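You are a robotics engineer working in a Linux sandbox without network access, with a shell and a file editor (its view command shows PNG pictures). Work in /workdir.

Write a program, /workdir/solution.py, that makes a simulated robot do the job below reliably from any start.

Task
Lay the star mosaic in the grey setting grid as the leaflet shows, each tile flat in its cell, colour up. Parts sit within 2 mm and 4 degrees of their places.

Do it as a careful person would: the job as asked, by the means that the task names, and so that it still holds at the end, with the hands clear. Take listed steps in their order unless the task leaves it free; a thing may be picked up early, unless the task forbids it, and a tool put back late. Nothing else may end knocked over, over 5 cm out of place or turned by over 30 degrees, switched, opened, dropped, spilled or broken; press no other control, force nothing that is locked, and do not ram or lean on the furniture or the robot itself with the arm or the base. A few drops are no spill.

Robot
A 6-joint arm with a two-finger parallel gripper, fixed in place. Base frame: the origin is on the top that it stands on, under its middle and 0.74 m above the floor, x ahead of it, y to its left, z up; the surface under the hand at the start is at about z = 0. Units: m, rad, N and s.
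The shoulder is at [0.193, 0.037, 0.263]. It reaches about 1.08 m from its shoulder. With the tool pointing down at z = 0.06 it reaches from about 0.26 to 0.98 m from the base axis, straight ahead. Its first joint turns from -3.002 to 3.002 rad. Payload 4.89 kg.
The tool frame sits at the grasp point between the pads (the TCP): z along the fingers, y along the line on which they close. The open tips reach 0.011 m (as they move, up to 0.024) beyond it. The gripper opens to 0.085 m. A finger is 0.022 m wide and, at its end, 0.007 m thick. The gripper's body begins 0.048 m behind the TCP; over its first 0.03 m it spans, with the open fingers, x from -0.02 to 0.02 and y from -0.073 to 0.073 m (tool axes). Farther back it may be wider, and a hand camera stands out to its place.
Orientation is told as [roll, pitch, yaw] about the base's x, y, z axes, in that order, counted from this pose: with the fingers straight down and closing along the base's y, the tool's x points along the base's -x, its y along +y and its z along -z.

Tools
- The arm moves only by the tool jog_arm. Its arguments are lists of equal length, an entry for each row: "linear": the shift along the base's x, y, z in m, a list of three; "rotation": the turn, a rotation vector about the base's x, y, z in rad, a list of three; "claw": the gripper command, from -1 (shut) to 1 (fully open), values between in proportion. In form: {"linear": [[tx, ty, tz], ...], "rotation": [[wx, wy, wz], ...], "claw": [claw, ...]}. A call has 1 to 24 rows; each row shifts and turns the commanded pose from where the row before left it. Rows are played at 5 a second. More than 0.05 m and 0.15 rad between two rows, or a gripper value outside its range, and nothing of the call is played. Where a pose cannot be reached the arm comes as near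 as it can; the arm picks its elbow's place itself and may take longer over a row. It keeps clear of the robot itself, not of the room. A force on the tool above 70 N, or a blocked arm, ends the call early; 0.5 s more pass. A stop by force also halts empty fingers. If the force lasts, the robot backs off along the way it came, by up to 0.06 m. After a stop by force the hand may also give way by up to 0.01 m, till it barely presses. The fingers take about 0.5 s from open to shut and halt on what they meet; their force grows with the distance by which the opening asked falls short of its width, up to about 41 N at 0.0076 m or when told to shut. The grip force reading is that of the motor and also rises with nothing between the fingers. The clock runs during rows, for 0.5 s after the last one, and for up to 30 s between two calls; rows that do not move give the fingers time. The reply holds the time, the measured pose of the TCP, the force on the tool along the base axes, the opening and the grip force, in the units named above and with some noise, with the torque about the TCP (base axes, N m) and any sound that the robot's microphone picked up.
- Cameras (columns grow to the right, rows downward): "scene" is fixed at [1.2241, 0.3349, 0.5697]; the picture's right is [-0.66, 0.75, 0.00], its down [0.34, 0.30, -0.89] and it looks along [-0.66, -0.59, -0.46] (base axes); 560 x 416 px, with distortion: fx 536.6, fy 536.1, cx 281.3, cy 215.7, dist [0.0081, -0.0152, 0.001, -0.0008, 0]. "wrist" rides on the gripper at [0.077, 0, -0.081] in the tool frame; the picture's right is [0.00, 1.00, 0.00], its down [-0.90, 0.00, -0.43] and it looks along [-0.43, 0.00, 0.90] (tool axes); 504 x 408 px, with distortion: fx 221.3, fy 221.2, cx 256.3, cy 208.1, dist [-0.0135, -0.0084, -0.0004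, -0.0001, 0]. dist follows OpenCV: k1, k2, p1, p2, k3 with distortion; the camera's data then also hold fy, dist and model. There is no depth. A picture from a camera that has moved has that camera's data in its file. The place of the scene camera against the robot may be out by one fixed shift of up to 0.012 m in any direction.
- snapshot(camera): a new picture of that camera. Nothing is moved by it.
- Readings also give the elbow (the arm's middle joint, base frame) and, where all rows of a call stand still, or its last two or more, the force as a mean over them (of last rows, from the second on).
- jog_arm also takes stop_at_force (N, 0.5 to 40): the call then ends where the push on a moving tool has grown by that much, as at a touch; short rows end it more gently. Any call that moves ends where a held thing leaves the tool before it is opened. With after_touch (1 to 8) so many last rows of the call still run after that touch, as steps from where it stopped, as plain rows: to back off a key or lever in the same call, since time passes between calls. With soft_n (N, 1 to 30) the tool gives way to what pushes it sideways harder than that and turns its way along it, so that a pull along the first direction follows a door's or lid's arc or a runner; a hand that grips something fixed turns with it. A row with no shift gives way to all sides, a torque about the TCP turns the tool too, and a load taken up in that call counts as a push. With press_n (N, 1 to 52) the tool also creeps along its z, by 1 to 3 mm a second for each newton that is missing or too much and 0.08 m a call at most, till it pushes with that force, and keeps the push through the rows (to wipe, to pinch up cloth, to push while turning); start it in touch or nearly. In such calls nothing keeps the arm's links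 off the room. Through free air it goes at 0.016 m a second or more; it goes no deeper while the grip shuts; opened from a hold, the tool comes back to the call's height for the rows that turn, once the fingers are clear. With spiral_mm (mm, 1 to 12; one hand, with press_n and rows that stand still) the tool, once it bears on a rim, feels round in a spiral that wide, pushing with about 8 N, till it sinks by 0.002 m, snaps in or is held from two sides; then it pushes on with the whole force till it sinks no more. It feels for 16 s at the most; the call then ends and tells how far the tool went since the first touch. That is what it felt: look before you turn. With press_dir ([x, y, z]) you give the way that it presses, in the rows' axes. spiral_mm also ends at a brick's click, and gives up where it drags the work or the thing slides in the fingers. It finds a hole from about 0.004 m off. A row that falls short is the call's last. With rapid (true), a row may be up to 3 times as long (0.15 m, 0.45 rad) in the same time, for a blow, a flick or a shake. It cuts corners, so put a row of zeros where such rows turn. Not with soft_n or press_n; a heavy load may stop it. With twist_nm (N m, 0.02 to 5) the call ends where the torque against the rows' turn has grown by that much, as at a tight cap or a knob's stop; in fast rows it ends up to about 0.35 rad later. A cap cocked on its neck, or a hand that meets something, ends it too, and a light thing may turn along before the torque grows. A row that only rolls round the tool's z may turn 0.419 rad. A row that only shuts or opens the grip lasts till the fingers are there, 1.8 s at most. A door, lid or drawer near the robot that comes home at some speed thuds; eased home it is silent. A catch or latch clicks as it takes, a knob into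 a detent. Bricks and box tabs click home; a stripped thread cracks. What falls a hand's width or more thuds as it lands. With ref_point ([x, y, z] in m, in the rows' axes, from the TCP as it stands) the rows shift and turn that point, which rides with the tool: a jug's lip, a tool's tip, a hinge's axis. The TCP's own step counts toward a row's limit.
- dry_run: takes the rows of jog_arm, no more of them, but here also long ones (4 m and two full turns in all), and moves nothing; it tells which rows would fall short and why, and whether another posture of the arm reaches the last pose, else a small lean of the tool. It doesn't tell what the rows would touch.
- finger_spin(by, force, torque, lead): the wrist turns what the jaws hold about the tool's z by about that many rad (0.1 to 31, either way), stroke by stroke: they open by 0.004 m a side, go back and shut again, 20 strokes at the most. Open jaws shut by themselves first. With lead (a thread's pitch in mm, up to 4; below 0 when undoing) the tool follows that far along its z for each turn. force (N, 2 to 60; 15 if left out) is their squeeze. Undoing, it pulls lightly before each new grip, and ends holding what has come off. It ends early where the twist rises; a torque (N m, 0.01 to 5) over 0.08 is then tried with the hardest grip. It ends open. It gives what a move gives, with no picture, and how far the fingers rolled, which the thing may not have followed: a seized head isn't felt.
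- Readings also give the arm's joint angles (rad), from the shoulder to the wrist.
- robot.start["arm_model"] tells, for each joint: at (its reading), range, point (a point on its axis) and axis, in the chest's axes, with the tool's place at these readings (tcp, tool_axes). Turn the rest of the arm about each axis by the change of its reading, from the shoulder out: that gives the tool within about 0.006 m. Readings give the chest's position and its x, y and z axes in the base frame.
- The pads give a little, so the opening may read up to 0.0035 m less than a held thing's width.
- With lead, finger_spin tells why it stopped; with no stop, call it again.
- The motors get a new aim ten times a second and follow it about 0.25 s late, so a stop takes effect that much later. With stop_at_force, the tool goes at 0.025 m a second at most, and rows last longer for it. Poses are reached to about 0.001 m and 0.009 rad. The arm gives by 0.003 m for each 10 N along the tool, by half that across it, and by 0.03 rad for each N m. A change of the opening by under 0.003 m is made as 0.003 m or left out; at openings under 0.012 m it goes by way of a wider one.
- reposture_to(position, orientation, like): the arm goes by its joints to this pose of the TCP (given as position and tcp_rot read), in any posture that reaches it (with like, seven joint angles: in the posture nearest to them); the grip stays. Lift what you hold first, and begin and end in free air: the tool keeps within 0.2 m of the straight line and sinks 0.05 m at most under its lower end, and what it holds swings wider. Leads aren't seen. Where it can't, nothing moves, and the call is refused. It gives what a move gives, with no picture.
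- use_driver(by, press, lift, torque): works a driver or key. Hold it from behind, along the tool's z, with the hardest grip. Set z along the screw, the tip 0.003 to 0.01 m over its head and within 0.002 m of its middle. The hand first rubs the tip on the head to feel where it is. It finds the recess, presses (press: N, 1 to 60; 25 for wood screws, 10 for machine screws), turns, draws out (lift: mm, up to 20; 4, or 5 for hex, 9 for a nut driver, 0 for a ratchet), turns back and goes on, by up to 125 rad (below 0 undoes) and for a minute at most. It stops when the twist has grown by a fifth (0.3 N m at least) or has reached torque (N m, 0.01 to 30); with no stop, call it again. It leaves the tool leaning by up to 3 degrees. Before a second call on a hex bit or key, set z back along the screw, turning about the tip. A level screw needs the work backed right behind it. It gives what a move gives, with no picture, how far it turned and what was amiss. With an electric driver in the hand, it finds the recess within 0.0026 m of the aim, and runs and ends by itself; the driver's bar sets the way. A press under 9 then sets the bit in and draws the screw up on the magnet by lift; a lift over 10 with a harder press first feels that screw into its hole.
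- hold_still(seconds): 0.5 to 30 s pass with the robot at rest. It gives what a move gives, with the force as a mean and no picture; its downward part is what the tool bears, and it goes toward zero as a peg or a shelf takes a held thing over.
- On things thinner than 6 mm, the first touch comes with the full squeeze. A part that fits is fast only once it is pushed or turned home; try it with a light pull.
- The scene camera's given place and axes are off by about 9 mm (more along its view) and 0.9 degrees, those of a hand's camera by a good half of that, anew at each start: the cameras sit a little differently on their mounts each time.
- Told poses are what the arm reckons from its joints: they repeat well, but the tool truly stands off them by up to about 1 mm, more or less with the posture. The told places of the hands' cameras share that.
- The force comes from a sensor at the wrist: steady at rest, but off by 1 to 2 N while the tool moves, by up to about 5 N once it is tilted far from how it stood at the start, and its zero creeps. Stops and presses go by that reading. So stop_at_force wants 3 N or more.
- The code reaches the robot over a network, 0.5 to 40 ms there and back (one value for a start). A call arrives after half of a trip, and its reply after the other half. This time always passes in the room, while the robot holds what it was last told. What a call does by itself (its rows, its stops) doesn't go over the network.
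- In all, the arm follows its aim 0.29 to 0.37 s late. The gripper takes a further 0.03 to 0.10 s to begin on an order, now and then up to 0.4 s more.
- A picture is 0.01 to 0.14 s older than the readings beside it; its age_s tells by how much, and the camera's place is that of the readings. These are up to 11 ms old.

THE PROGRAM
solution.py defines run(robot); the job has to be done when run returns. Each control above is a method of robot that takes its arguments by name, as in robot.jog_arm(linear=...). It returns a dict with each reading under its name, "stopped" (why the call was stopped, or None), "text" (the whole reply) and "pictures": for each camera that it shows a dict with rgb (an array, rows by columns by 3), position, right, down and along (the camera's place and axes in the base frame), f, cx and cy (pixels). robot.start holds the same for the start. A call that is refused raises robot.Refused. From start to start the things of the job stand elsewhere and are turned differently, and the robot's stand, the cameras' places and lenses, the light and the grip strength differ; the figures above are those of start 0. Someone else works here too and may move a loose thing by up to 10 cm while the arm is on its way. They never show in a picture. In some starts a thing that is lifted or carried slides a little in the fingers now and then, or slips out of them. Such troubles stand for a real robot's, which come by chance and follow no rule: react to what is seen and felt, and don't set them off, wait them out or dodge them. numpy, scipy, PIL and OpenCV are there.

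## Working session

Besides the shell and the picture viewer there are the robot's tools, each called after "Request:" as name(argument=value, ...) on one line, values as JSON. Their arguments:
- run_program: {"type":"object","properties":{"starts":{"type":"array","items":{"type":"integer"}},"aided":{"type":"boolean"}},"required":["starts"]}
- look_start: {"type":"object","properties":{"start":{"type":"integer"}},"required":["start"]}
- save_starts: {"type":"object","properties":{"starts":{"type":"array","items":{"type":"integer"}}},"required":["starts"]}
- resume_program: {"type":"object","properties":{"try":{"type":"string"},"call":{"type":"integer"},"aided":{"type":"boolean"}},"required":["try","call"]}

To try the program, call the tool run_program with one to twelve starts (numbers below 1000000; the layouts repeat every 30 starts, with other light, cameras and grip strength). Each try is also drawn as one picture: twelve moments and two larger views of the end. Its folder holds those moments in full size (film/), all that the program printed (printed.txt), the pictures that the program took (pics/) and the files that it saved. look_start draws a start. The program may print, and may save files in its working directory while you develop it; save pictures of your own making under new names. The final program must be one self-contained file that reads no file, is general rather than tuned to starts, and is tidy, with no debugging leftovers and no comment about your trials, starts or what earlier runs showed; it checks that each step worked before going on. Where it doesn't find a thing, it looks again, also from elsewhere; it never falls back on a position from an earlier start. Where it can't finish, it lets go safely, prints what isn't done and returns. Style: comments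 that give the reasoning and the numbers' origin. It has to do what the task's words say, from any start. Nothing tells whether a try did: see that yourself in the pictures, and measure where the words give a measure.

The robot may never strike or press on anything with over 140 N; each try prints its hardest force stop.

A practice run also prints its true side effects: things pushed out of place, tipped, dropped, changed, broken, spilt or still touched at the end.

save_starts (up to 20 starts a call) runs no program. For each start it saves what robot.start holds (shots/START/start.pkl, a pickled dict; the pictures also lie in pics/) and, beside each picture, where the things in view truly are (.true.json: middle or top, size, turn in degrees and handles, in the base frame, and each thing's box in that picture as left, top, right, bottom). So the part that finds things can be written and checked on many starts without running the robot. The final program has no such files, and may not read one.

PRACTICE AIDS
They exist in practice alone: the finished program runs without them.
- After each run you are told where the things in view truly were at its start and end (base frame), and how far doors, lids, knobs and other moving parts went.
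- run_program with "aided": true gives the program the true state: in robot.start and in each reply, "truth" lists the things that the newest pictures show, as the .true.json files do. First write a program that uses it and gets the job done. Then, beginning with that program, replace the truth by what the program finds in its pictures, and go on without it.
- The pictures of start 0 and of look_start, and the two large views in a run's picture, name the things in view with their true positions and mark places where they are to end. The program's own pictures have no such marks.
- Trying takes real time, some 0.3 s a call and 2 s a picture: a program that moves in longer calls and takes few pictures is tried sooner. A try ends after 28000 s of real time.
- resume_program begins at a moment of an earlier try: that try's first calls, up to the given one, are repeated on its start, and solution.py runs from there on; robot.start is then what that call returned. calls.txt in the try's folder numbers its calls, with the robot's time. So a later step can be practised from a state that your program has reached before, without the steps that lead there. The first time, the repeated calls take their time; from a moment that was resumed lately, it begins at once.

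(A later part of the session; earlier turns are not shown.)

```bash
cd /workdir; cat parts/00*.py parts/10_geometry.py parts/20_kinematics.py parts/30_view.py
```

```text
"""Lay the star mosaic: 24 tiles into the setting grid, in the leaflet's order.

The ribs of the grid are only 4 mm high and the tiles stand 3 mm apart, so no finger fits
between two of them. Each tile is therefore pinched by its top few millimetres, measured in
the hand against the grid in one picture, lowered until the fingers are just over its
neighbours, and let go into its cell. All measuring is done with the wrist camera, whose
mount is first calibrated on the grid. Units: m, rad, N.
"""
import contextlib
import itertools

import cv2
import numpy as np
from scipy.optimize import least_squares
from scipy.spatial import ConvexHull
from scipy.spatial.transform import Rotation

UP = np.array([0.0, 0.0, 1.0])


def turn(vector):
    return Rotation.from_rotvec(vector).as_matrix()


def turn_z(angle):
    return turn(angle * UP)


def turn_of(matrix):
    return Rotation.from_matrix(matrix).as_rotvec()


def unit(vector):
    return vector / np.maximum(np.linalg.norm(vector, axis=-1, keepdims=True), 1e-12)


def wrap(angle, period=2 * np.pi):
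    return (angle + period / 2) % period - period / 2


def at_height(xy, z):
    xy = np.asarray(xy, float)[..., :2]
    return np.concatenate([xy, np.full(xy.shape[:-1] + (1,), z)], -1)


def box(xs, ys, zs):
    return np.array([[x, y, z] for x in xs for y in ys for z in zs], float)


class Pose:
    """A rigid placement; `a @ b` chains two, `a(points)` carries points out of its frame."""

    def __init__(self, R, p):
        self.R, self.p = R, np.array(p, float)

    def __matmul__(self, other):
        return Pose(self.R @ other.R, self(other.p))

    def __call__(self, points):
        return np.asarray(points) @ self.R.T + self.p

    def inverse(self):
        return Pose(self.R.T, -self.p @ self.R)

    def shifted(self, shift):
        return Pose(self.R, self.p + shift)

    def nudged(self, step):
        """Turned by step[:3] and shifted by step[3:6], both in its own axes."""
        return Pose(self.R @ turn(step[:3]), self(step[3:6]))

    @property
    def tilt(self):
        """The angle between its z axis and the vertical line."""
        return np.arccos(min(1.0, abs(self.R[2, 2])))


def flat_pose(p, yaw):
    return Pose(turn_z(yaw), p)


def levelled(pose):
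    """The nearest pose that lies flat."""
    axis = np.cross(pose.R[:, 2], UP)
    angle = np.arctan2(np.linalg.norm(axis), pose.R[2, 2])
    return Pose(turn(unit(axis) * angle) @ pose.R, pose.p)


# ---------------------------------------------------------------- the hand (maker's figures)
TOOL_DOWN = np.diag([-1.0, 1.0, -1.0])
MAX_OPENING = 0.085
PAD_HALF, PAD_THICK, PAD_LONG = 0.011, 0.007, 0.0375
CAMERA_LEAN = np.arcsin(0.43)
CAMERA_ON_TOOL = Pose(turn([0, -CAMERA_LEAN, 0]) @ turn_z(np.pi / 2), [0.077, 0, -0.0806])


def tool_pose(reading):
    return Pose(Rotation.from_euler("xyz", reading["tcp_rot"]).as_matrix() @ TOOL_DOWN,
                reading["position"])


def tip_reach(opening):
    """How far the finger tips stand beyond the TCP. They swing on 57 mm links, which gives
    the stated 11 mm when fully open and 24 mm at the most, near 12 mm of opening."""
    link = 0.05715
    return 0.0243 - link + np.sqrt(link ** 2 - (opening / 2 - 0.006) ** 2)


def hand_boxes(opening):
    """Pads, then their linkages, as corner points in the tool frame."""
    tip, half = tip_reach(opening), opening / 2
    pads = [box((-PAD_HALF, PAD_HALF), (s * half, s * (half + PAD_THICK)), (tip - PAD_LONG, tip))
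            for s in (1, -1)]
    links = [np.vstack([
        box((-0.014, 0.014), (s * (half + 0.003), s * (half + 0.015)), (tip - 0.022,)),
        box((-0.02, 0.02), (s * half, s * (half + 0.031)), (tip - 0.042,)),
        box((-0.02, 0.02), (s * 0.005, s * 0.073), (-0.075,))]) for s in (1, -1)]
    return pads + links


# ---------------------------------------------------------------- the grid and the tiles
# The grid's frame lies in the middle of its floor. The star is made of 45 degree rhombi of
# side 46 mm; that fixes every cell but the 21 mm wide border. The tiles are 3 mm smaller
# than their cells. Ribs, plate and wooden base were measured with the camera and by touch.
SIDE = 0.046
SLANT = SIDE / np.sqrt(2)
INNER = SIDE + SLANT
OUTER = INNER + 0.021
RIB_FOOT, RIB_TOP, RIB_HIGH = 0.0010, 0.0006, 0.004
PLATE_HALF, WOOD_HALF, WOOD_BELOW = 0.110, 0.120, 0.0049
FLOOR_Z = 0.0245
TILE_THICK, BOARD_THICK = 0.016, 0.009
JOINT = 0.003
QUARTERS = [turn_z(k * np.pi / 2) for k in range(4)]

# One quarter of the ribs; the other three are the same, turned.
RIBS = np.array([
    [(0, 0), (SIDE, 0)], [(0, 0), (SLANT, SLANT)],
    [(SIDE, 0), (INNER, SLANT)], [(SIDE, 0), (INNER, -SLANT)],
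    [(SLANT, SLANT), (INNER, SLANT)], [(SLANT, SLANT), (SLANT, INNER)],
    [(INNER, -INNER), (INNER, -SLANT)], [(INNER, -SLANT), (INNER, SLANT)],
    [(INNER, SLANT), (INNER, INNER)], [(INNER, INNER), (INNER, OUTER)],
    [(OUTER, -INNER), (OUTER, -SLANT)], [(OUTER, -SLANT), (OUTER, SLANT)],
    [(OUTER, SLANT), (OUTER, INNER)]])


def rim_of(corners, spacing, spare):
    """Points along a polygon's sides, `spare` short of the corners, and the way out at each."""
    rows = []
    for start, end in zip(corners, np.roll(corners, -1, 0)):
        length, along = np.linalg.norm(end - start), unit(end - start)
        count = int(np.clip(length / spacing, 4, 16))
        rows += [(start + way * along, np.cross(along, UP))
                 for way in np.linspace(spare, length - spare, count)]
    return [np.array(column) for column in zip(*rows)]


class Grip:
    """A way to hold a tile by its sides: a frame in the tile's face, midway between the pads
    and with y along the line on which they close, and the tile's width along that line."""

    def __init__(self, corners, degrees):
        axes = turn_z(np.radians(degrees))
        x, y, _ = (corners @ axes).T
        spans = [x[np.abs(y - end) < 1e-6] for end in (y.min(), y.max())]
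        along = (max(map(min, spans)) + min(map(max, spans))) / 2
        self.frame = Pose(axes, axes @ [along, (y.min() + y.max()) / 2, 0])
        self.width = np.ptp(y)


class Kind:
    """One sort of tile. Its frame lies in the middle of the coloured face, z out of it, y
    across it. `tint` weighs red, green and blue so that greys give 0 and its colour about 1
    more than wood or table; under the likeness `least` a patch cannot be of this kind.
    `spare` grips only serve to fetch a tile, since they hold it less firmly."""

    def __init__(self, name, rgb, tint, least, cell, across, symmetry, grips, spare=()):
        self.name, self.rgb, self.least = name, np.array(rgb, float), least
        self.tint = None if tint is None else np.array(tint, np.float32)
        corners = at_height(cell, 0.0)
        normals = np.cross(unit(np.roll(corners, -1, 0) - corners), UP)
        before = np.roll(normals, 1, 0)
        corners -= JOINT / 2 * (normals + before) / (1 + (normals * before).sum(1))[:, None]
        axes = turn_z(np.radians(across - 90))
        corners = corners @ axes
        middle = (corners.max(0) + corners.min(0)) / 2
        self.corners = corners - middle
        self.solid = np.vstack([self.corners, self.corners - TILE_THICK * UP])
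        self.radius = np.linalg.norm(self.corners, axis=1).max()
        self.rim, self.outward = rim_of(self.corners, 0.004, 0.004)
        # Each cell is given as the pose of a tile seated in it.
        first = Pose(axes, axes @ middle + TILE_THICK * UP)
        self.cells = [Pose(quarter, np.zeros(3)) @ first for quarter in QUARTERS]
        self.alike = [flat_pose(np.zeros(3), 2 * np.pi * k / symmetry) for k in range(symmetry)]
        self.grips = [Grip(self.corners, degrees) for degrees in grips]
        self.spare = [Grip(self.corners, degrees) for degrees in spare]

    def apart(self, pose, other):
        """How far a corner has to go at most between two poses of such a tile."""
        return min(np.linalg.norm((pose @ same)(self.corners) - other(self.corners), axis=1).max()
                   for same in self.alike)


# The leaflet's steps 2 to 6, each with its cell in the first quarter (corners anticlockwise).
# In its view from above, blue lies anticlockwise of each axis and yellow clockwise of it.
KINDS = [
    Kind("blue diamond", rgb=(55, 80, 125), tint=(0, -7, 7), least=0.25,
         cell=[(0, 0), (SIDE, 0), (INNER, SLANT), (SLANT, SLANT)],
         across=90, symmetry=2, grips=(0, 45, 180, 225)),
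    Kind("yellow diamond", rgb=(195, 145, 45), tint=(0, 8, -8), least=1.0,
         cell=[(0, 0), (SLANT, SLANT), (SLANT, INNER), (0, SIDE)],
         across=135, symmetry=2, grips=(0, 45, 180, 225)),
    Kind("white triangle", rgb=(200, 190, 165), tint=None, least=0.0,
         cell=[(SIDE, 0), (INNER, -SLANT), (INNER, SLANT)],
         across=0, symmetry=1, grips=(0, 180), spare=(45, 135, 225, 315)),
    Kind("red square", rgb=(150, 55, 45), tint=(6, -8, 2), least=0.55,
         cell=[(SLANT, SLANT), (INNER, SLANT), (INNER, INNER), (SLANT, INNER)],
         across=0, symmetry=4, grips=(0, 90, 180, 270)),
    Kind("green bar", rgb=(60, 100, 70), tint=(-6, 9, -3), least=0.25,
         cell=[(INNER, -INNER), (OUTER, -INNER), (OUTER, OUTER), (INNER, OUTER)],
         across=0, symmetry=2, grips=(0, 180)),
]


# ---------------------------------------------------------------- kinematics
OUTWARD, INWARD = 1, -1     # the hand stands beyond the wrist, or is folded in before it


class Kinematics:
    """The arm's joints in closed form, with the link lengths taken from its own model."""

    def __init__(self, start):
        model = start["arm_model"]
        axes = np.array(model["axis"], float)
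        self.used = np.flatnonzero(np.linalg.norm(axes, axis=1) > 0.5)
        self.count = len(axes)
        points, axes = np.array(model["point"])[self.used], axes[self.used]
        self.low, self.high = np.array(model["range"])[self.used].T
        self.shoulder = points[0] + start["chest position"]
        self.upper, self.fore = (np.linalg.norm(np.cross(points[k + 1] - points[k], axes[1]))
                                 for k in (1, 2))
        self.aside = (points[4] - points[0]) @ axes[1]
        self.wrist = abs((points[5] - points[4]) @ axes[4])
        self.hand = (model["tcp"] - points[4]) @ axes[5]

    def solve(self, pose, posture):
        """Joint angles (elbow up) and the places of the elbow and of the three wrist joints,
        or None where the links cannot meet."""
        x, z = pose.R[:, 0], pose.R[:, 2]
        last = pose.p - self.hand * z
        dx, dy, _ = last - self.shoulder
        radius = np.hypot(dx, dy)
        if radius <= self.aside:
            return None
        swing = np.arctan2(dy, dx) - np.arcsin(self.aside / radius)
        ahead = np.array([np.cos(swing), np.sin(swing), 0.0])
        side = np.array([-ahead[1], ahead[0], 0.0])
        axis = posture * unit(np.cross(side, z))
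        middle = last + self.wrist * axis
        first = middle - self.aside * side
        out, up = (first - self.shoulder) @ ahead, first[2] - self.shoulder[2]
        cosine = (out ** 2 + up ** 2 - self.upper ** 2 - self.fore ** 2) / (
            2 * self.upper * self.fore)
        if abs(cosine) >= 1:
            return None
        bend = np.arccos(cosine)
        lift = np.arctan2(out, up) - np.arctan2(self.fore * np.sin(bend),
                                                self.upper + self.fore * cosine)
        centre = (self.low[3] + self.high[3]) / 2
        pitch = centre + wrap(lift + bend - np.arctan2(axis[2], -axis @ ahead) - centre)
        roll = np.arctan2(np.cross(axis, x) @ z, axis @ x)
        joints = np.array([swing, lift, bend, pitch, posture * np.arccos(side @ z), roll])
        elbow = self.shoulder + self.upper * (np.sin(lift) * ahead + np.cos(lift) * UP)
        return joints, np.array([elbow, first, middle, last])

    def pose_at(self, joints):
        swing, lift, bend, pitch, fold, roll = joints
        ahead = np.array([np.cos(swing), np.sin(swing), 0.0])
        side = np.array([-ahead[1], ahead[0], 0.0])
        first = self.shoulder + sum(length * (np.sin(angle) * ahead + np.cos(angle) * UP)
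                                    for length, angle in ((self.upper, lift),
                                                          (self.fore, lift + bend)))
        axis = -np.cos(lift + bend - pitch) * ahead + np.sin(lift + bend - pitch) * UP
        z = np.cos(fold) * side + np.sin(fold) * np.cross(axis, side)
        x = np.cos(roll) * axis + np.sin(roll) * np.cross(z, axis)
        return Pose(np.column_stack([x, np.cross(z, x), z]),
                    first + self.aside * side - self.wrist * axis + self.hand * z)

    def allows(self, joints):
        """Inside the ranges with a margin. The elbow stays 0.15 rad from straight, and short
        of 2.75 rad, just past which the wrist meets the shoulder."""
        return (np.all(joints > self.low + 0.08) and np.all(joints < self.high - 0.08)
                and 0.15 < joints[2] < 2.75 and abs(joints[5]) < 2.9
                and 0.45 < abs(joints[4]) < np.pi - 0.45)

    def as_read(self, joints):
        reading = np.zeros(self.count)
        reading[self.used] = joints
        return reading.tolist()


# ---------------------------------------------------------------- pictures
class View:
    """One picture, with the readings of the tool and its fingers when it was taken."""

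    def __init__(self, picture, reading, mount=None, gains=1.0):
        self.rgb = np.float32(picture["rgb"] * gains)
        self.size = np.array(self.rgb.shape[1::-1])
        self.focal = np.array([picture["f"], picture.get("fy", picture["f"])])
        self.centre = np.array([picture["cx"], picture["cy"]])
        self.dist = np.array(picture.get("dist", np.zeros(5)), float)
        axes = np.column_stack([picture["right"], picture["down"], picture["along"]])
        self.told = Pose(Rotation.from_matrix(axes).as_matrix(), picture["position"])
        self.tool = tool_pose(reading)
        self.opening = reading["gripper_width"]
        if mount is not None:
            # The wrist camera's axes tell the tool's turn more finely than the reading does.
            self.tool = Pose(self.told.R @ CAMERA_ON_TOOL.R.T, self.tool.p)
            self.told = self.tool @ CAMERA_ON_TOOL
        self.set_mount(np.zeros(6) if mount is None else mount)

    def set_mount(self, mount):
        """`mount` is the camera's small turn and shift from where it is told to be."""
        self.camera = self.told.nudged(mount)
        self.hand = self.outline([self.tool(part) for part in hand_boxes(self.opening)])

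    def project(self, points, camera=None):
        camera = camera or self.camera
        local = (points - camera.p) @ camera.R
        depth = np.maximum(local[..., 2], 1e-3)
        # Far outside the picture the distortion polynomial would fold points back into it.
        x, y = np.clip(local[..., 0] / depth, -50, 50), np.clip(local[..., 1] / depth, -50, 50)
        r2 = np.minimum(x * x + y * y, 3.0)
        k1, k2, p1, p2, k3 = self.dist
        radial = 1 + r2 * (k1 + r2 * (k2 + r2 * k3))
        return np.stack([x * radial + 2 * p1 * x * y + p2 * (r2 + 2 * x * x),
                         y * radial + 2 * p2 * x * y + p1 * (r2 + 2 * y * y)],
                        -1) * self.focal + self.centre

    def on_level(self, pixels, z):
        """Where the rays through these pixels meet the level z."""
        ideal = (np.asarray(pixels, float).reshape(-1, 1, 2) - self.centre) / self.focal
        rays = at_height(cv2.undistortPoints(ideal, np.eye(3), self.dist)[:, 0], 1.0)
        rays = rays @ self.camera.R.T
        return self.camera.p + rays * (z - self.camera.p[2]) / np.minimum(rays[:, 2:], -0.05)

    def rise(self, point):
        """The shift that raises `point` by one unit along the camera's ray through it."""
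        return (self.camera.p - point) / (self.camera.p[2] - point[2])

    def faces(self, pose):
        return unit(self.camera.p - pose.p) @ pose.R[:, 2] > 0.3

    def outline(self, solids, margin=0):
        """The mask of the pixels that these convex solids cover."""
        mask = np.zeros(self.rgb.shape[:2], np.uint8)
        for solid in solids:
            # What reaches behind the camera is cut off 30 mm ahead of it.
            depth = (solid - self.camera.p) @ self.camera.R[:, 2] - 0.03
            ahead, behind = np.flatnonzero(depth > 0), np.flatnonzero(depth <= 0)
            cuts = [solid[a] + (solid[b] - solid[a]) * depth[a] / (depth[a] - depth[b])
                    for a, b in itertools.product(ahead, behind)]
            if len(ahead):
                hull = cv2.convexHull(np.int32(self.project(np.vstack([solid[ahead], *cuts])) * 8))
                cv2.fillConvexPoly(mask, hull, 1, shift=3)
        return grown(mask, margin)

    def shows(self, pixels, hidden, border=3):
        inside = np.all((pixels > border) & (pixels < self.size - 1 - border), -1)
        index = np.where(inside[..., None], np.rint(pixels), 0).astype(int)
        return inside & (hidden[index[..., 1], index[..., 0]] == 0)

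    def profiles(self, image, pixels, normals, steps):
        """The image across edges: a row for each pixel, averaged over 3 px along the edge."""
        along = normals[:, ::-1] * [-1, 1]
        centre = pixels[:, None] + steps[None, :, None] * normals[:, None]
        rows = [np.float32(centre + shift * along[:, None]) for shift in (-1, 0, 1)]
        return sum(cv2.remap(image, row[..., 0], row[..., 1], cv2.INTER_CUBIC,
                             borderMode=cv2.BORDER_REPLICATE) for row in rows) / 3

    def across(self, points, outward, along):
        """Unit normals in the picture of edges through `points`, turned to the outer side."""
        pixels = self.project(points)
        tangent = unit(self.project(points + 1e-3 * along) - pixels)
        normals = tangent[:, ::-1] * [-1, 1]
        side = ((self.project(points + 1e-3 * outward) - pixels) * normals).sum(1)
        return normals * np.where(side < 0, -1, 1)[:, None]

    def likeness(self, kind):
        """How much each pixel looks like this kind of tile: by its hue, which shadows leave
        alone, or for white by its weakest channel, less any colour, on a ratio scale."""
        if kind.tint is None:
            grey = np.maximum(self.rgb.min(2) - np.ptp(self.rgb, axis=2), 0)
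            return 1.2 * np.log((grey + 30) / 125)
        return self.rgb @ kind.tint / (self.rgb.sum(2) + 25)

    def from_above(self, image, hidden, centre, half, step, z):
        """An image laid flat on the level z (rows go along y), where it is valid, and the
        place of each of its points."""
        ticks = np.arange(-half, half + step / 2, step)
        world = at_height(np.stack(np.meshgrid(ticks + centre[0], ticks + centre[1]), -1), z)
        pixels = np.float32(self.project(world))
        flat = cv2.remap(image, pixels[..., 0], pixels[..., 1], cv2.INTER_LINEAR)
        return flat, self.shows(pixels, grown(hidden, 4)), world


def grown(mask, margin):
    if margin == 0:
        return mask
    return cv2.dilate(mask, cv2.getStructuringElement(cv2.MORPH_ELLIPSE, (2 * margin + 1,) * 2))


PROFILE_STEP = 0.25


def profile_steps(reach):
    return np.arange(-reach - 0.75, reach + 0.76, PROFILE_STEP)


def peak_places(slopes, steps, index):
    """Sub-sample places of the peaks `index` in rows of slopes, and whether they are peaks."""
    rows = np.arange(len(slopes))
    index = np.clip(index, 1, slopes.shape[1] - 2)
    before, peak, after = (slopes[rows, index + k] for k in (-1, 0, 1))
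    shift = 0.5 * (before - after) / np.minimum(before - 2 * peak + after, -1e-6)
    return (steps[2:-2][index] + PROFILE_STEP * np.clip(shift, -1, 1), peak,
            (peak >= before) & (peak >= after))cat: 'parts/00*.py': No such file or directory
```

```bash
cd /workdir; cat parts/40_grid.py parts/45_tiles.py
```

```text
# ---------------------------------------------------------------- finding the grid
RIB_EDGE, PLATE_EDGE, WOOD_EDGE = 0, 1, 2


def grid_edges():
    """Sample points on the grid's edges: foot, crest, outward direction and sort of edge.
    A rib shows as a dark band, bounded on each side by its foot or its crest."""
    rows = []
    for start, end in at_height(RIBS, 0.0):
        for outward in np.outer((1, -1), np.cross(unit(end - start), UP)):
            for share in np.linspace(0.22, 0.78, max(2, int(np.linalg.norm(end - start) / 0.008))):
                point = start + share * (end - start)
                rows.append((point + RIB_FOOT * outward,
                             point + RIB_TOP * outward + RIB_HIGH * UP, outward, RIB_EDGE))
    for sort, half, z in ((PLATE_EDGE, PLATE_HALF, 0.0), (WOOD_EDGE, WOOD_HALF, -WOOD_BELOW)):
        for y in np.linspace(-0.93, 0.93, 24) * half:
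            rows.append(((half, y, z), (half, y, z), (1, 0, 0), sort))
    feet, crests, outwards, sorts = (np.array(column, float) for column in zip(*rows))
    return [np.vstack([part @ quarter.T for quarter in QUARTERS])
            for part in (feet, crests, outwards)] + [np.tile(sorts, 4)]


GRID_EDGES = grid_edges()


def grid_matches(view, grid, hidden, reach):
    """Seek each edge point within `reach` px of where the grid's pose puts it.
    Returns (model points, pixels found, normals) and the number of points sought."""
    feet, crests, outwards, sorts = GRID_EDGES
    world, outward = grid(feet), outwards @ grid.R.T
    normals = view.across(world, outward, np.cross(outward, UP))
    by_crest = ((view.project(grid(crests)) - view.project(world)) * normals).sum(1) > 0
    points = np.where(by_crest[:, None], crests, feet)
    pixels = view.project(grid(points))
    sight = view.camera.p - world
    # The plate's and the wood's edges are sharp only where their side walls face away.
    sought = (view.shows(pixels, hidden) & (unit(sight)[:, 2] > 0.45)
              & ((sorts == RIB_EDGE) | ((sight * outward).sum(1) < -0.01)))
    points, pixels, normals, sorts = (a[sought] for a in (points, pixels, normals, sorts))
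    if len(points) == 0:
        return (points, pixels, normals), 0
    steps = profile_steps(reach)
    rgb = view.profiles(view.rgb, pixels, normals, steps)
    # Outward, the floor is lighter than a rib, wood less blue than the plate, and the table
    # less yellow than the wood, in shadow and in glare alike.
    weights = np.array([(1 / 3, 1 / 3, 1 / 3), (0.5, 0, -1), (0, -1, 0.5)])[sorts.astype(int)]
    rising = (rgb * weights[:, None]).sum(2)
    slopes = rising[:, 4:] - rising[:, :-4]
    place, height, is_peak = peak_places(slopes, steps, slopes.argmax(1))
    found = is_peak & (height > 4)
    return (points[found], (pixels + place[:, None] * normals)[found], normals[found]), len(points)


def misfits(view, matches, pose, camera=None):
    points, pixels, normals = matches
    return ((view.project(pose(points), camera) - pixels) * normals).sum(1)


def refine_grid(view, grid, hidden, reaches, spread):
    """The grid's yaw, x, y and z from one view, held to `grid` within about `spread`.
    Also returns the share and the number of the edge points that then fit."""
    prior, step = grid, np.zeros(4)
    scale = np.array([spread / PLATE_HALF, spread, spread, min(spread, 0.002)])
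    hidden = grown(hidden, 3)
    for reach in reaches:
        matches, sought = grid_matches(view, grid, hidden, reach)
        if len(matches[0]) < 12:
            return prior, 0.0, 0

        def residuals(x):
            pose = prior.nudged(np.r_[0, 0, x * scale])
            return np.r_[misfits(view, matches, pose) / max(0.3, reach / 4), x]

        fit = least_squares(residuals, step, loss="cauchy")
        step = fit.x
        grid = prior.nudged(np.r_[0, 0, step * scale])
    fitting = int((np.abs(misfits(view, matches, grid)) < 0.7).sum())
    return grid, fitting / sought, fitting


def grid_drawing(laid, yaw, step):
    """The grid as seen from above with the tiles `laid` in it, in rough colours."""
    fine = step / 3
    half = 3 * int(0.124 / step) + 1
    image = np.full((2 * half + 1, 2 * half + 1, 3), (85, 62, 52), np.float32)

    def spots(points):
        return np.int32(((at_height(points, 0) @ turn_z(yaw).T)[:, :2] / fine + half) * 8)

    for size, rgb in ((WOOD_HALF, (135, 110, 75)), (PLATE_HALF, (150, 150, 140))):
        square = size * np.array([(1, 1), (-1, 1), (-1, -1), (1, -1)])
        cv2.fillConvexPoly(image, spots(square), rgb, shift=3)
    for kind, index in laid:
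        cv2.fillConvexPoly(image, spots(kind.cells[index](kind.corners)), kind.rgb.tolist(),
                           shift=3)
    ribs = [spots(at_height(rib, 0) @ quarter.T) for quarter in QUARTERS for rib in RIBS]
    cv2.polylines(image, ribs, False, (45, 45, 45), max(1, round(0.003 / fine)), shift=3)
    return cv2.resize(image, None, fx=1 / 3, fy=1 / 3, interpolation=cv2.INTER_AREA)


def detail(image, valid=None):
    """What is left of a picture without its slow shading, on a ratio scale."""
    image = np.log(np.maximum(image, 0) + 20)
    weight = np.ones(image.shape[:2], np.float32) if valid is None else np.float32(valid)
    weight = weight[..., None]
    level = cv2.GaussianBlur(image * weight, (0, 0), 3) / (
        cv2.GaussianBlur(weight, (0, 0), 3)[..., None] + 1e-6)
    return cv2.GaussianBlur((image - level) * weight, (0, 0), 0.7)


def search_grid(view, laid, yaws):
    """Slide a drawing of the grid over the flattened picture. Returns its pose, or None."""
    step = 0.0025
    below = view.on_level([view.centre], FLOOR_Z)[0]
    flat, valid, world = view.from_above(view.rgb, view.hand, below, 0.6, step,
                                         FLOOR_Z + RIB_HIGH / 2)
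    flat = detail(flat, valid)
    best = (0.0,)
    for yaw in yaws:
        drawing = detail(grid_drawing(laid, yaw, step))
        # A floor under the picture's energy keeps blank regions from scoring.
        energy = cv2.matchTemplate((flat ** 2).sum(2), np.ones(drawing.shape[:2], np.float32),
                                   cv2.TM_CCORR)
        own = (drawing ** 2).sum()
        scores = cv2.matchTemplate(flat, drawing, cv2.TM_CCORR) / np.sqrt(
            own * np.maximum(energy, 0.05 * own))
        row, column = np.unravel_index(scores.argmax(), scores.shape)
        half = drawing.shape[0] // 2
        best = max(best, (scores[row, column], yaw, *world[row + half, column + half, :2]))
    if best[0] < 0.3:
        return None
    return flat_pose([best[2], best[3], FLOOR_Z], best[1])


def calibrate(views, grid, mount):
    """The camera's mount and the grid's pose that fit all these views of the empty grid.
    Also returns the share of the edge points that fit."""
    x = np.r_[mount, np.zeros(6)]
    # Priors: the stated errors of the mount; the grid is level and at its height to a hair.
    scale = np.array([0.015] * 3 + [0.007] * 3 + [0.002, 0.002, 1, 1, 1, 0.002])
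    matches = []
    for view in views:
        view.set_mount(mount)
        own, share, _ = refine_grid(view, grid, grown(view.hand, 8), (10, 7, 4, 2.5), 0.02)
        matches.append(grid_matches(view, own, grown(view.hand, 12), 2.5 if share > 0.3 else 8)[0])
    for reach in (4, 2.5, 1.5, 1.5):
        def residuals(x):
            pose = grid.nudged(x[6:])
            return np.concatenate([misfits(view, own, pose, view.told.nudged(x[:6]))
                                   / max(0.3, reach / 4) for view, own in zip(views, matches)]
                                  + [3 * x / scale])

        x = least_squares(residuals, x, loss="soft_l1", x_scale=1e-3).x
        for view in views:
            view.set_mount(x[:6])
        found = [grid_matches(view, grid.nudged(x[6:]), grown(view.hand, 4), reach)
                 for view in views]
        matches = [own for own, _ in found]
    grid = grid.nudged(x[6:])
    fitting = sum((np.abs(misfits(view, own, grid)) < 0.7).sum()
                  for view, own in zip(views, matches))
    return x[:6], grid, fitting / max(1, sum(sought for _, sought in found))


def white_balance(views, grid):
    """Gains for red, green and blue that make the floor of the empty grid a neutral grey."""
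    spots = grid(np.array([cell.p * [1, 1, 0] for kind in KINDS for cell in kind.cells]))
    shares = []
    for view in views:
        pixels = view.project(spots)
        columns, rows = np.rint(pixels[view.shows(pixels, grown(view.hand, 8))]).astype(int).T
        colours = cv2.blur(view.rgb, (5, 5))[rows, columns]
        shares.append(colours / colours.mean(1, keepdims=True))
    return 1 / np.median(np.vstack(shares), 0)


# ---------------------------------------------------------------- finding tiles
def contrasts(views, maps, turns, places, inner, outer):
    """For many poses of a flat shape: by how much the maps (0 to 1) are higher at its points
    `inner` than at its points `outer`. What is not seen counts as one half."""
    points = np.vstack([inner, outer]) @ turns.transpose(0, 2, 1) + places[:, None]
    total = 0
    for view, values in zip(views, maps):
        pixels = np.float32(view.project(points))
        seen = cv2.remap(values, pixels[..., 0], pixels[..., 1], cv2.INTER_LINEAR,
                         borderValue=0.5)
        facing = ((view.camera.p - places) * turns[:, :, 2]).sum(1) > 0
        total = total + facing * (seen[:, :len(inner)].mean(1) - seen[:, len(inner):].mean(1))
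    return total / len(views)


def climb(score, guesses, spread, rounds=9):
    """Random search: scatter ever more closely round the best guesses so far."""
    random = np.random.default_rng(0)
    scores = score(guesses)
    for turn_number in range(rounds):
        kept = np.argsort(-scores)[:max(3, 24 - 3 * turn_number)]
        fresh = guesses[random.choice(kept, 240)]
        fresh = fresh + random.normal(size=fresh.shape) * spread * 0.75 ** turn_number
        guesses, scores = np.vstack([guesses[kept], fresh]), np.r_[scores[kept], score(fresh)]
    return guesses[scores.argmax()], scores.max()


def tile_spots(view, kind, hidden, centre, half):
    """Places within `half` of `centre` that stand out in this kind's colour, the clearest
    first, each with the likeness of its surroundings and its own."""
    step = 0.0025
    flat, valid, world = view.from_above(view.likeness(kind), hidden, centre, half, step, 0.022)
    flat = cv2.GaussianBlur(flat, (0, 0), 1.2)
    # An opening with a 60 mm disc wipes out every tile and leaves boards, table and leaflet.
    disc = cv2.getStructuringElement(cv2.MORPH_ELLIPSE, (25, 25))
    ground = cv2.dilate(cv2.erode(np.where(valid, flat, flat.max()), disc), disc)
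    raised = valid & (flat - ground > 0.3) & (flat > kind.least)
    raised &= flat - ground > 0.5 * cv2.dilate(raised * (flat - ground), np.ones((7, 7)))
    depth = cv2.GaussianBlur(cv2.distanceTransform(np.uint8(raised), cv2.DIST_L2, 5), (0, 0), 1)
    rows, columns = np.nonzero((depth >= cv2.dilate(depth, np.ones((9, 9)))) & (depth > 1.6))
    spots = [(world[at], ground[at], flat[at]) for at in zip(rows, columns)]
    return sorted(spots, key=lambda spot: spot[1] - spot[2])


def guess_tile(view, hidden, kind, spot, tilts, highest):
    """The pose, within a few millimetres, that best covers the coloured patch at `spot`,
    and its score from 0 to 1. It starts from `tilts` (rad), resting no higher than `highest`."""
    point, low, high = spot
    level = np.clip((view.likeness(kind) - low) / (high - low) * 2.5 - 0.9, 0, 1)
    level = np.float32(np.where(hidden > 0, 0.5, level))
    inner = np.vstack([kind.rim - 0.002 * kind.outward, 0.5 * kind.rim[::2]])
    outer = kind.rim + 0.003 * kind.outward

    def poses(x):
        """From yaw, tilt about two axes, shift in the face and height of the lowest corner."""
        turns = (Rotation.from_rotvec(x[:, :1] * UP)
                 * Rotation.from_rotvec(at_height(x[:, 1:3], 0))).as_matrix()
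        places = point + (turns @ at_height(x[:, 3:5], 0)[..., None])[..., 0]
        z = np.clip(x[:, 5], 0, highest) - (turns[:, 2] @ kind.solid.T).min(1)
        return turns, places + (z - places[:, 2])[:, None] * view.rise(point)

    random, count = np.random.default_rng(0), 600 * len(tilts)
    tilt = random.choice(tilts, count)
    heading = random.uniform(0, 2 * np.pi, count)
    guesses = np.column_stack([
        random.uniform(0, 2 * np.pi, count), tilt * np.cos(heading), tilt * np.sin(heading),
        random.uniform(-1, 1, (count, 2)) * [kind.radius - 0.015, 0.005],
        random.uniform(-0.005, highest + 0.005, count)])
    lean = 0.15 if max(tilts) else 0.0
    spread = np.array([0.006 / kind.radius, lean, lean * 0.035 / kind.radius,
                       kind.radius / 8, 0.003, 0.005])
    best, score = climb(lambda x: contrasts([view], [level], *poses(x), inner, outer),
                        guesses, spread)
    turns, places = poses(best[None])
    return Pose(turns[0], places[0]), score


def tile_matches(view, kind, pose, hidden, reach):
    """Seek the outline of the coloured glaze within `reach` px of where the pose puts it.
    Returns (model points, pixels found, normals), their errors in px and the number sought."""
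    outward = kind.outward @ pose.R.T
    # On a side that faces the camera the glaze runs down by 2.7 mm before the grey begins.
    # White tiles have no hue to tell the two apart; their edge shows 1 mm under the face.
    near = ((view.camera.p - pose(kind.rim)) * outward).sum(1) > 0
    points = kind.rim - np.outer(near * (0.001 if kind.tint is None else 0.0027), UP)
    pixels = view.project(pose(points))
    normals = view.across(pose(points), outward, np.cross(outward, pose.R[:, 2]))
    sought = view.shows(pixels, hidden) & view.shows(pixels + 1.5 * normals, hidden)
    points, pixels, normals, near = (a[sought] for a in (points, pixels, normals, near))
    if len(points) == 0:
        return (points, pixels, normals), np.zeros(0), 0
    steps = profile_steps(reach)
    rgb = view.profiles(view.rgb, pixels, normals, steps)
    inside = view.profiles(view.rgb, pixels, normals, np.array([-reach - 1.5]))[:, 0]
    if kind.tint is None:
        change = rgb[:, :-4] - rgb[:, 4:]
        slopes = np.linalg.norm(change, axis=2) / (inside.sum(1)[:, None] + 25) * 5
        # The face is even, so its edge is the first clear change on the way out.
        clear = slopes > np.maximum(0.1, 0.3 * slopes.max(1, keepdims=True))
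        index = (clear[:, :-1] & (slopes[:, :-1] > slopes[:, 1:])).argmax(1)
    else:
        # Against the background, colours mix in proportion. Toward the tile's own side the
        # shading changes as well, which dividing by the brightness takes out.
        light = np.where(near[:, None], rgb.sum(2), inside.sum(1)[:, None]) + 25
        tinted = rgb @ kind.tint / light
        slopes = tinted[:, :-4] - tinted[:, 4:]
        index = slopes.argmax(1)
    place, height, is_peak = peak_places(slopes, steps, index)
    found = is_peak & (height > 0.08)
    matches = points[found], (pixels + place[:, None] * normals)[found], normals[found]
    return matches, np.where(near, 0.6, 0.3)[found], len(points)


def refine_tile(views, hiddens, kind, pose, spread, reaches=(4, 2.5, 1.5)):
    """Fit the tile's outline in all views, held to `pose` within `spread` (its three turns
    and three shifts). Returns the pose and how well the outline then fits, from 0 to 1."""
    prior, step = pose, np.zeros(7)

    def strays(x):
        # Blur swells a bright outline by 0 to 0.3 px, which is fitted along with the pose.
        trial = prior.nudged(x[:6] * spread)
        return np.concatenate([misfits(view, matches, trial) + 0.15 * (1 + x[6])
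                               for view, (matches, _, _) in zip(views, found)])

    def residuals(x):
        # Stray points count less and less. Neighbouring points share their errors,
        # so four of them weigh as one against the prior.
        off = strays(x) / np.maximum(errors, reach / 4)
        return np.r_[np.sign(off) * np.sqrt(np.log1p(off ** 2)) / 2, x]

    for reach in reaches:
        found = [tile_matches(view, kind, pose, hidden, reach)
                 for view, hidden in zip(views, hiddens)]
        errors = np.concatenate([own for _, own, _ in found])
        step = least_squares(residuals, step, max_nfev=15).x
        pose = prior.nudged(step[:6] * spread)
    fitting = (1 / (1 + (strays(step) / (2 * errors)) ** 2)).sum()
    return pose, fitting / max(12, sum(sought for *_, sought in found))


# Spreads for refine_tile: a tile that lies flat at an unsure height, and one that may lean.
LYING = np.array([1e-3, 1e-3, 0.1, 0.004, 0.004, 0.008])
LEANING = np.array([0.3, 0.3, 0.15, 0.006, 0.006, 0.008])


def settle_tile(views, hiddens, kind, pose):
    """Refine a guess in the last view, then in all that show the face. The tile counts as
    flat if that fits about as well. Returns the pose, its fit and the number of those views."""
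    pose, fit = refine_tile(views[-1:], hiddens[-1:], kind, pose, LEANING)
    facing = [(view, hidden) for view, hidden in zip(views, hiddens) if view.faces(pose)]
    if not facing:
        return pose, 0.0, 0
    pose, fit = refine_tile(*zip(*facing), kind, pose, LEANING)
    if pose.tilt < np.radians(7):
        flat, flat_fit = refine_tile(*zip(*facing), kind, levelled(pose), LYING)
        if flat_fit > fit - 0.05:
            pose, fit = levelled(flat), max(fit, flat_fit)
    return pose, fit, len(facing)


def measure_tile(views, hiddens, kind, spot, highest):
    """The pose of the tile at `spot` in the last view, however it lies, and the number of
    the views that show its face. The pose is None if no such tile is there."""
    best, best_fit = (None, 0), 0.6
    for tilts in ((0.0,), (0.25, 0.5, 0.75), (1.2, np.pi / 2)):
        pose, score = guess_tile(views[-1], hiddens[-1], kind, spot, tilts, highest)
        dbg("   score %.2f" % score) if score < 0.78 else 0  #DEV
        if score < 0.78:
            continue
        pose, fit, count = settle_tile(views, hiddens, kind, pose)
        dbg("   try", tilts[0], "%.2f %.2f" % (score, fit), count, "tilt %.0f" % np.degrees(pose.tilt), "low %.1f" % (1000 * pose(kind.solid)[:, 2].min()))  #DEV
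        if fit > best_fit and -0.006 < pose(kind.solid)[:, 2].min() < highest + 0.008:
            # A steeper pose has to do clearly better than a flatter one.
            best, best_fit = (pose, count), fit + 0.03
        if best_fit > 0.88:
            break
    return best


# ---------------------------------------------------------------- finding the leaflet
# An A3 sheet that leans back by 30 degrees. Its frame lies in the middle of its foot, with
# y up the sheet and z out of its face.
LEAFLET = np.array([(-0.21, 0, 0), (0.21, 0, 0), (0.21, 0.297, 0), (-0.21, 0.297, 0)])
LEAFLET_LEAN = turn([np.pi / 3, 0, 0])


def find_leaflet(views, grid):
    """The pose of the white sheet that stands beside the grid, and its score from 0 to 1."""
    maps = []
    for view in views:
        # Closing fills in the print; the paper is the brightest broad thing in any picture.
        light = cv2.morphologyEx(view.rgb.min(2), cv2.MORPH_CLOSE, np.ones((7, 7)))
        level = np.clip((light - 110) / 60, 0, 1)
        maps.append(np.float32(np.where(grown(view.hand, 5) > 0, 0.5, level)))
    rim, outward = rim_of(LEAFLET, 0.02, 0.02)

    def poses(x):
        turns = Rotation.from_rotvec(x[:, 2:] * UP).as_matrix() @ LEAFLET_LEAN
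        return turns, at_height(x[:, :2], 0)

    guesses = np.array([[*(grid.p + away * turn_z(bearing)[:, 1])[:2], bearing + skew]
                        for bearing in np.radians(np.arange(0, 360, 5))
                        for away in (0.16, 0.2, 0.24, 0.28, 0.32) for skew in (-0.3, 0, 0.3)])
    inner = np.vstack([rim - 0.012 * outward, rim - 0.04 * outward])
    best, score = climb(lambda x: contrasts(views, maps, *poses(x), inner, rim + 0.015 * outward),
                        guesses, np.array([0.02, 0.02, 0.08]))
    turns, places = poses(best[None])
    return Pose(turns[0], places[0]), score
```

```bash
cd /workdir; cat parts/50_arm.py parts/60_grasps.py
```

```text
# ---------------------------------------------------------------- moving
class Trouble(Exception):
    """A step did not work out; the hand is safe and the step may be tried anew."""


class Stuck(Exception):
    """The job cannot be carried on."""


# Whatever travels stays this high: the laid tiles reach 41 mm, a stray one on them 57 mm.
TRAVEL_Z = 0.062
# The hand behind the fingers (body, camera and the box opposite it), as seen in pictures.
HAND_BULK = np.vstack([box((-0.04, 0, 0.04), (-0.05, 0, 0.05), (-0.08, -0.12, -0.16)),
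                       box((-0.068, 0.07, 0.1), (-0.016, 0.016), (-0.062, -0.1))])
JOINT_RADIUS = 0.06
ROW_GRAIN = np.array([1e-4] * 3 + [np.radians(0.01)] * 3)   # the robot rounds each row to this


def fence(corners, margin):
    """The planes that bound a convex solid, moved outward by `margin`."""
    return ConvexHull(corners).equations - [0, 0, 0, margin]


def clearance(points, fences):
    """No more than the points' least distance from these solids; negative inside one."""
    return min((points @ planes[:, :3].T + planes[:, 3]).max(1).min() for planes in fences)


def robot_solids(shoulder):
    """The robot's pedestal, the slab on it, its column and the pole behind that, as measured
    in pictures."""
    ring = np.array([turn_z(k * np.pi / 6)[:, 0] for k in range(12)])
    column = at_height(shoulder, 0.1) + 0.075 * ring
    return [np.vstack([0.11 * ring, 0.11 * ring + 0.07 * UP]),
            box((-0.2, 0.16), (-0.21, 0.14), (0.07, 0.10)),
            np.vstack([column, column + 0.24 * UP]),
            box((-0.16, -0.07), (-0.19, -0.1), (0.1, 1.5))]


class Arm:
    """The robot with its newest readings. Rows add up on the commanded pose, so that is
    kept track of as `aim`. `load` holds the corners of a carried tile, in the tool frame."""

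    def __init__(self, robot):
        self.robot = robot
        self.kinematics = Kinematics(robot.start)
        self.fences = [fence(solid, 0.005) for solid in robot_solids(self.kinematics.shoulder)]
        self.mount, self.gains = np.zeros(6), np.ones(3)
        self.load = np.zeros((0, 3))
        self.asked = MAX_OPENING
        self.note(robot.start)
        self.aim, self.landings = self.pose, 1

    def note(self, reading):
        self.reading = reading
        self.pose = tool_pose(reading)
        self.opening = reading["gripper_width"]
        self.force = np.array(reading["wrist_force"])
        self.joints = np.array(reading["joint angles"])[self.kinematics.used]
        self.posture = OUTWARD if self.joints[4] > 0 else INWARD

    def bearing(self, point):
        return np.arctan2(*(point - self.kinematics.shoulder)[1::-1])

    def look(self):
        picture = self.robot.snapshot(camera="wrist")["pictures"]["wrist"]
        return View(picture, self.reading, self.mount, self.gains)

    def rows(self, poses, step, swing=0.13):
        """Shifts and turns, no larger than `step` and `swing`, that lead through `poses`."""
        rows = []
        for before, after in zip(poses, poses[1:]):
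            change = np.r_[after.p - before.p, turn_of(after.R @ before.R.T)]
            count = int(max(np.linalg.norm(change[:3]) / step,
                            np.linalg.norm(change[3:]) / swing)) + 1
            rows += [change / count] * count
        return np.array(rows)

    def arguments(self, rows):
        return dict(linear=rows[:, :3].tolist(), rotation=rows[:, 3:].tolist(),
                    claw=[2 * self.asked / MAX_OPENING - 1] * len(rows))

    def play(self, rows, opening=None, **options):
        """Returns whether the arm was stopped, or fell short."""
        if opening is not None:
            self.asked = float(np.clip(opening, 0, MAX_OPENING))
        rows = np.diff(np.rint(np.cumsum(rows, 0) / ROW_GRAIN), axis=0, prepend=0) * ROW_GRAIN
        # A last row at rest lets the arm, which follows 0.35 s late, settle for the readings.
        rows = np.vstack([rows, np.zeros(6)])
        for first in range(0, len(rows), 24):
            self.note(self.robot.jog_arm(**self.arguments(rows[first:first + 24]), **options))
            if self.reading["stopped"]:
                break
        for row in rows:
            self.aim = Pose(turn(row[3:]) @ self.aim.R, self.aim.p + row[:3])
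        off = self.aim.inverse() @ self.pose
        stopped = bool(self.reading["stopped"]) or np.linalg.norm(off.p) > 0.005
        # After a stop only the readings tell the commanded pose. The joints' dead band puts
        # each landing up to 0.5 mm beside it, so the landings since then are averaged.
        self.landings = 1 if stopped or "press_n" in options else min(self.landings + 1, 8)
        self.aim = self.aim.nudged(np.r_[turn_of(off.R), off.p] / self.landings)
        return stopped

    def move(self, poses, opening=None, step=0.045):
        """Go through `poses` in straight lines."""
        if self.play(self.rows([self.aim] + poses, step), opening):
            raise Trouble(f"the arm did not get through: {self.reading['stopped']}")

    def feel(self, target, opening=None, slow=0.012):
        """Go to `target`, the last `slow` of the way in 2 mm rows, which stop gently.
        Returns whether it touched something, with 4 N, twice the sensor's error in motion."""
        way = target.p - self.aim.p
        near = target.shifted(-unit(way) * min(slow, np.linalg.norm(way)))
        rows = np.vstack([self.rows([self.aim, near], 0.02), self.rows([near, target], 0.002)])
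        return self.play(rows, opening, stop_at_force=4)

    def raise_to(self, level, opening=None):
        """Draw the tool back along its axis till all of the hand and its load clear `level`."""
        lowest = self.aim(self.outline(self.opening if opening is None else opening))[:, 2].min()
        back = self.aim.R[:, 2] / self.aim.R[2, 2]
        self.move([self.aim.shifted(max(0, level - lowest) * back)], step=0.02)

    def grip(self, opening):
        self.move([self.aim], opening)

    def outline(self, opening):
        return np.vstack(hand_boxes(opening) + [HAND_BULK, self.load])

    def clear_joints(self, pose, posture, outline):
        """The joint angles for this pose if the arm can stand there, else None."""
        solution = self.kinematics.solve(pose, posture)
        if solution is None or not self.kinematics.allows(solution[0]):
            return None
        joints, (elbow, *wrist) = solution
        links = np.vstack([np.linspace(elbow, wrist[0], 5), wrist])
        if (clearance(pose(outline), self.fences) > 0 and clearance(links, self.fences) > JOINT_RADIUS
                and links[:, 2].min() > TRAVEL_Z + JOINT_RADIUS):
            return joints
        return None

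    def in_reach(self, path, then):
        """The robot's own word on this path, which also covers its links meeting each other."""
        picked = [path[k] for k in np.unique(np.linspace(0, len(path) - 1, 12).astype(int))]
        rows = self.rows([self.aim, *picked, *then], 1.0, 2.0)
        return "fall short" not in self.robot.dry_run(**self.arguments(rows))["text"]

    def paths(self, target, outline):
        """Clear paths to `target` in the present posture, the lowest first. They follow the
        joints' straight line, so the wrist unwinds within its range, but at a set height."""
        ends = [self.kinematics.solve(pose, self.posture) for pose in (self.aim, target)]
        if None in ends:
            return
        first, last = (joints for joints, _ in ends)
        count = int(max(np.abs(last - first).max() / 0.11,
                        np.linalg.norm(target.p - self.aim.p) / 0.035)) + 1
        shares = np.arange(1, count + 1) / count
        poses = [self.kinematics.pose_at(first + share * (last - first)) for share in shares]
        for floor in (TRAVEL_Z, 0.12, 0.2, 0.31):
            path = []
            for share, pose in zip(np.r_[0, shares], [self.aim] + poses):
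                z = max(self.aim.p[2] + share * (target.p[2] - self.aim.p[2]),
                        floor - (outline @ pose.R[2]).min())
                path.append(Pose(pose.R, at_height(pose.p, z)))
            if all(self.clear_joints(pose, self.posture, outline) is not None
                   for pose in path[1:] + [target]):
                # The arm cuts corners, so it rests a row where the path turns up or down.
                rise = [path[0]] * 2 if path[0].p[2] > self.aim.p[2] + 0.004 else []
                sink = [path[-1], target] if path[-1].p[2] > target.p[2] + 0.004 else []
                yield rise + path[1:] + sink

    def travel(self, target, posture, opening=None, then=()):
        """Go to `target` by a clear path, provided that the poses `then` can follow it.
        Returns whether there was such a path."""
        outline = self.outline(self.opening if opening is None else opening)
        if any(self.clear_joints(pose, posture, outline) is None for pose in (target, *then)):
            return False
        if posture != self.posture and not self.change_posture(posture):
            return False
        for path in itertools.islice(self.paths(target, outline), 2):
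            if self.in_reach(path, then):
                self.move(path, opening)
                return True
        return False

    def change_posture(self, posture):
        """Fold the wrist over at the nearest place where its swing is clear of everything."""
        outline = self.outline(self.opening)
        places = [(bearing, radius) for bearing in np.arange(-1.4, 1.41, 0.2)
                  for radius in (0.36, 0.44)]
        for bearing, radius in sorted(places, key=lambda place: abs(place[0] - self.joints[0])):
            point = at_height(self.kinematics.shoulder, 0.2) + radius * turn_z(bearing)[:, 0]
            poses = [Pose(turn_z(bearing - side * np.pi / 2) @ TOOL_DOWN, point)
                     for side in (self.posture, posture)]
            first, last = (self.clear_joints(pose, side, outline)
                           for pose, side in zip(poses, (self.posture, posture)))
            if first is None or last is None:
                continue
            swing = [self.kinematics.pose_at(joints) for joints in np.linspace(first, last, 13)]
            if min(clearance(pose(outline), self.fences) for pose in swing) < 0.03:
                continue
            if not self.travel(poses[0], self.posture):
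                continue
            try:
                self.note(self.robot.reposture_to(
                    position=point.tolist(), like=self.kinematics.as_read(last),
                    orientation=Rotation.from_matrix(poses[1].R @ TOOL_DOWN).as_euler("xyz").tolist()))
            except self.robot.Refused:
                continue
            self.aim, self.landings = self.pose, 1
            return self.posture == posture
        return False


# ---------------------------------------------------------------- grasps
# The pads first hold 2.5 mm behind the finger tips. A pinch 4 mm deep is safely more, and
# still brings a tile down to the ribs when the tips rest on its neighbours.
PINCH = 0.004
PROBE_OPENING = 0.008       # the two tips side by side fit on the narrowest tile


class Tile:
    """A loose tile as last seen; `trust`, from 0 to 1, tells how clearly."""

    def __init__(self, kind, pose, trust):
        self.kind, self.pose, self.trust = kind, pose, trust
        self.failures = 0

    def covers(self, point):
        """Whether the point lies over the tile's face or within 5 mm of it."""
        local = self.pose.inverse()(point)
        beside = ((local - self.kind.rim) * self.kind.outward).sum(1).max()
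        return beside < 0.005 and abs(local[2]) < 0.025

    @property
    def flat(self):
        return self.pose.R[2, 2] > np.cos(0.01)

    @property
    def solid(self):
        return self.pose(self.kind.solid)


class Grasp:
    """The tool's pose on a tile, given in the tile's frame. `held` is the tile's pose in the
    tool's frame once the pads have pulled it flush; only an `upright` grasp can set it."""

    def __init__(self, tool, flush, width, cost, upright=False):
        self.tool, self.held, self.width = tool, flush.inverse(), width
        self.cost, self.upright = cost, upright
        self.opening = width + 0.011


def tool_at(axes, tips, width):
    """The tool's pose that has its finger tips' middle at the point `tips`."""
    return Pose(axes, tips - axes[:, 2] * tip_reach(width))


def upright_grasps(kind):
    tools = [tool_at(grip.frame.R @ TOOL_DOWN, grip.frame.p - PINCH * UP, grip.width)
             for grip in kind.grips]
    return [Grasp(tool, tool, grip.width, 0.0, True) for tool, grip in zip(tools, kind.grips)]


def tip_points(width, opening):
    """Points on the two finger tips, open and closed, in the tool frame."""
    return np.vstack([box((-PAD_HALF, 0, PAD_HALF),
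                          np.outer((1, -1), (gap / 2, gap / 2 + PAD_THICK)).ravel(),
                          (tip_reach(gap),)) for gap in (width, opening)])


def fetching_grasps(tile):
    """Deep grasps with a leaning tool, for a tile that is tilted, on its side, or where the
    upright tool cannot go. Each has two marks on the tile that the tips must get past."""
    kind, ways = tile.kind, []
    if tile.pose.tilt < 1.0:
        for grip in kind.grips + kind.spare:
            marks = grip.frame(box((0,), (-grip.width / 2, grip.width / 2), (-0.005,)))
            for lean in np.radians(np.arange(-48, 49, 8)):
                flush = grip.frame.R @ turn([0, lean, 0]) @ TOOL_DOWN
                ways += [(flush, roll, marks, grip.width,
                          abs(lean) + 5 * abs(roll) + (grip in kind.spare))
                         for roll in (0, -0.1, 0.1, -0.2, 0.2)]
    else:
        marks = kind.solid.mean(0)[None]
        ways = [(turn_z(heading) @ turn([side * np.pi / 2, 0, 0]), 0, marks, TILE_THICK, 0.0)
                for heading in np.radians(np.arange(0, 360, 10)) for side in (1, -1)]
    grasps = []
    for flush, roll, marks, width, cost in ways:
        axes = flush @ turn([roll, 0, 0])
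        middle = marks.mean(0)
        least = ((marks - middle) @ axes[:, 2]).max()
        for extra in (0.004, 0.002, 0.0):
            tips = middle + (least + extra) * axes[:, 2]
            tool = tool_at(axes, tips, width)
            points = tool(tip_points(width, width + 0.011))
            world = tile.pose @ tool
            # What the tile rests on lies under its lowest corner and behind its back.
            if (tile.pose(points)[:, 2].min() > tile.solid[:, 2].min() + 0.002
                    and (len(marks) == 1 or points[:, 2].min() > 0.002 - TILE_THICK)
                    and world.R[2, 2] < -0.55):
                grasps.append(Grasp(tool, tool_at(flush, tips, width), width,
                                    1 + cost + world.tilt - 100 * extra))
                break
    return grasps


def resting_turns(held):
    """Turns of the tool, about no vertical axis, that lay the tile `held` down face up. The
    tool leans by 55 degrees at most; a tile that then still leans falls flat, since each
    one tips over from 42 degrees on."""
    face = held.R[:, 2]
    axis = np.cross(face, -UP)
    lean = np.arctan2(np.linalg.norm(axis), -face[2])
    return TOOL_DOWN @ turn(unit(axis) * min(lean, np.radians(55)))
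```

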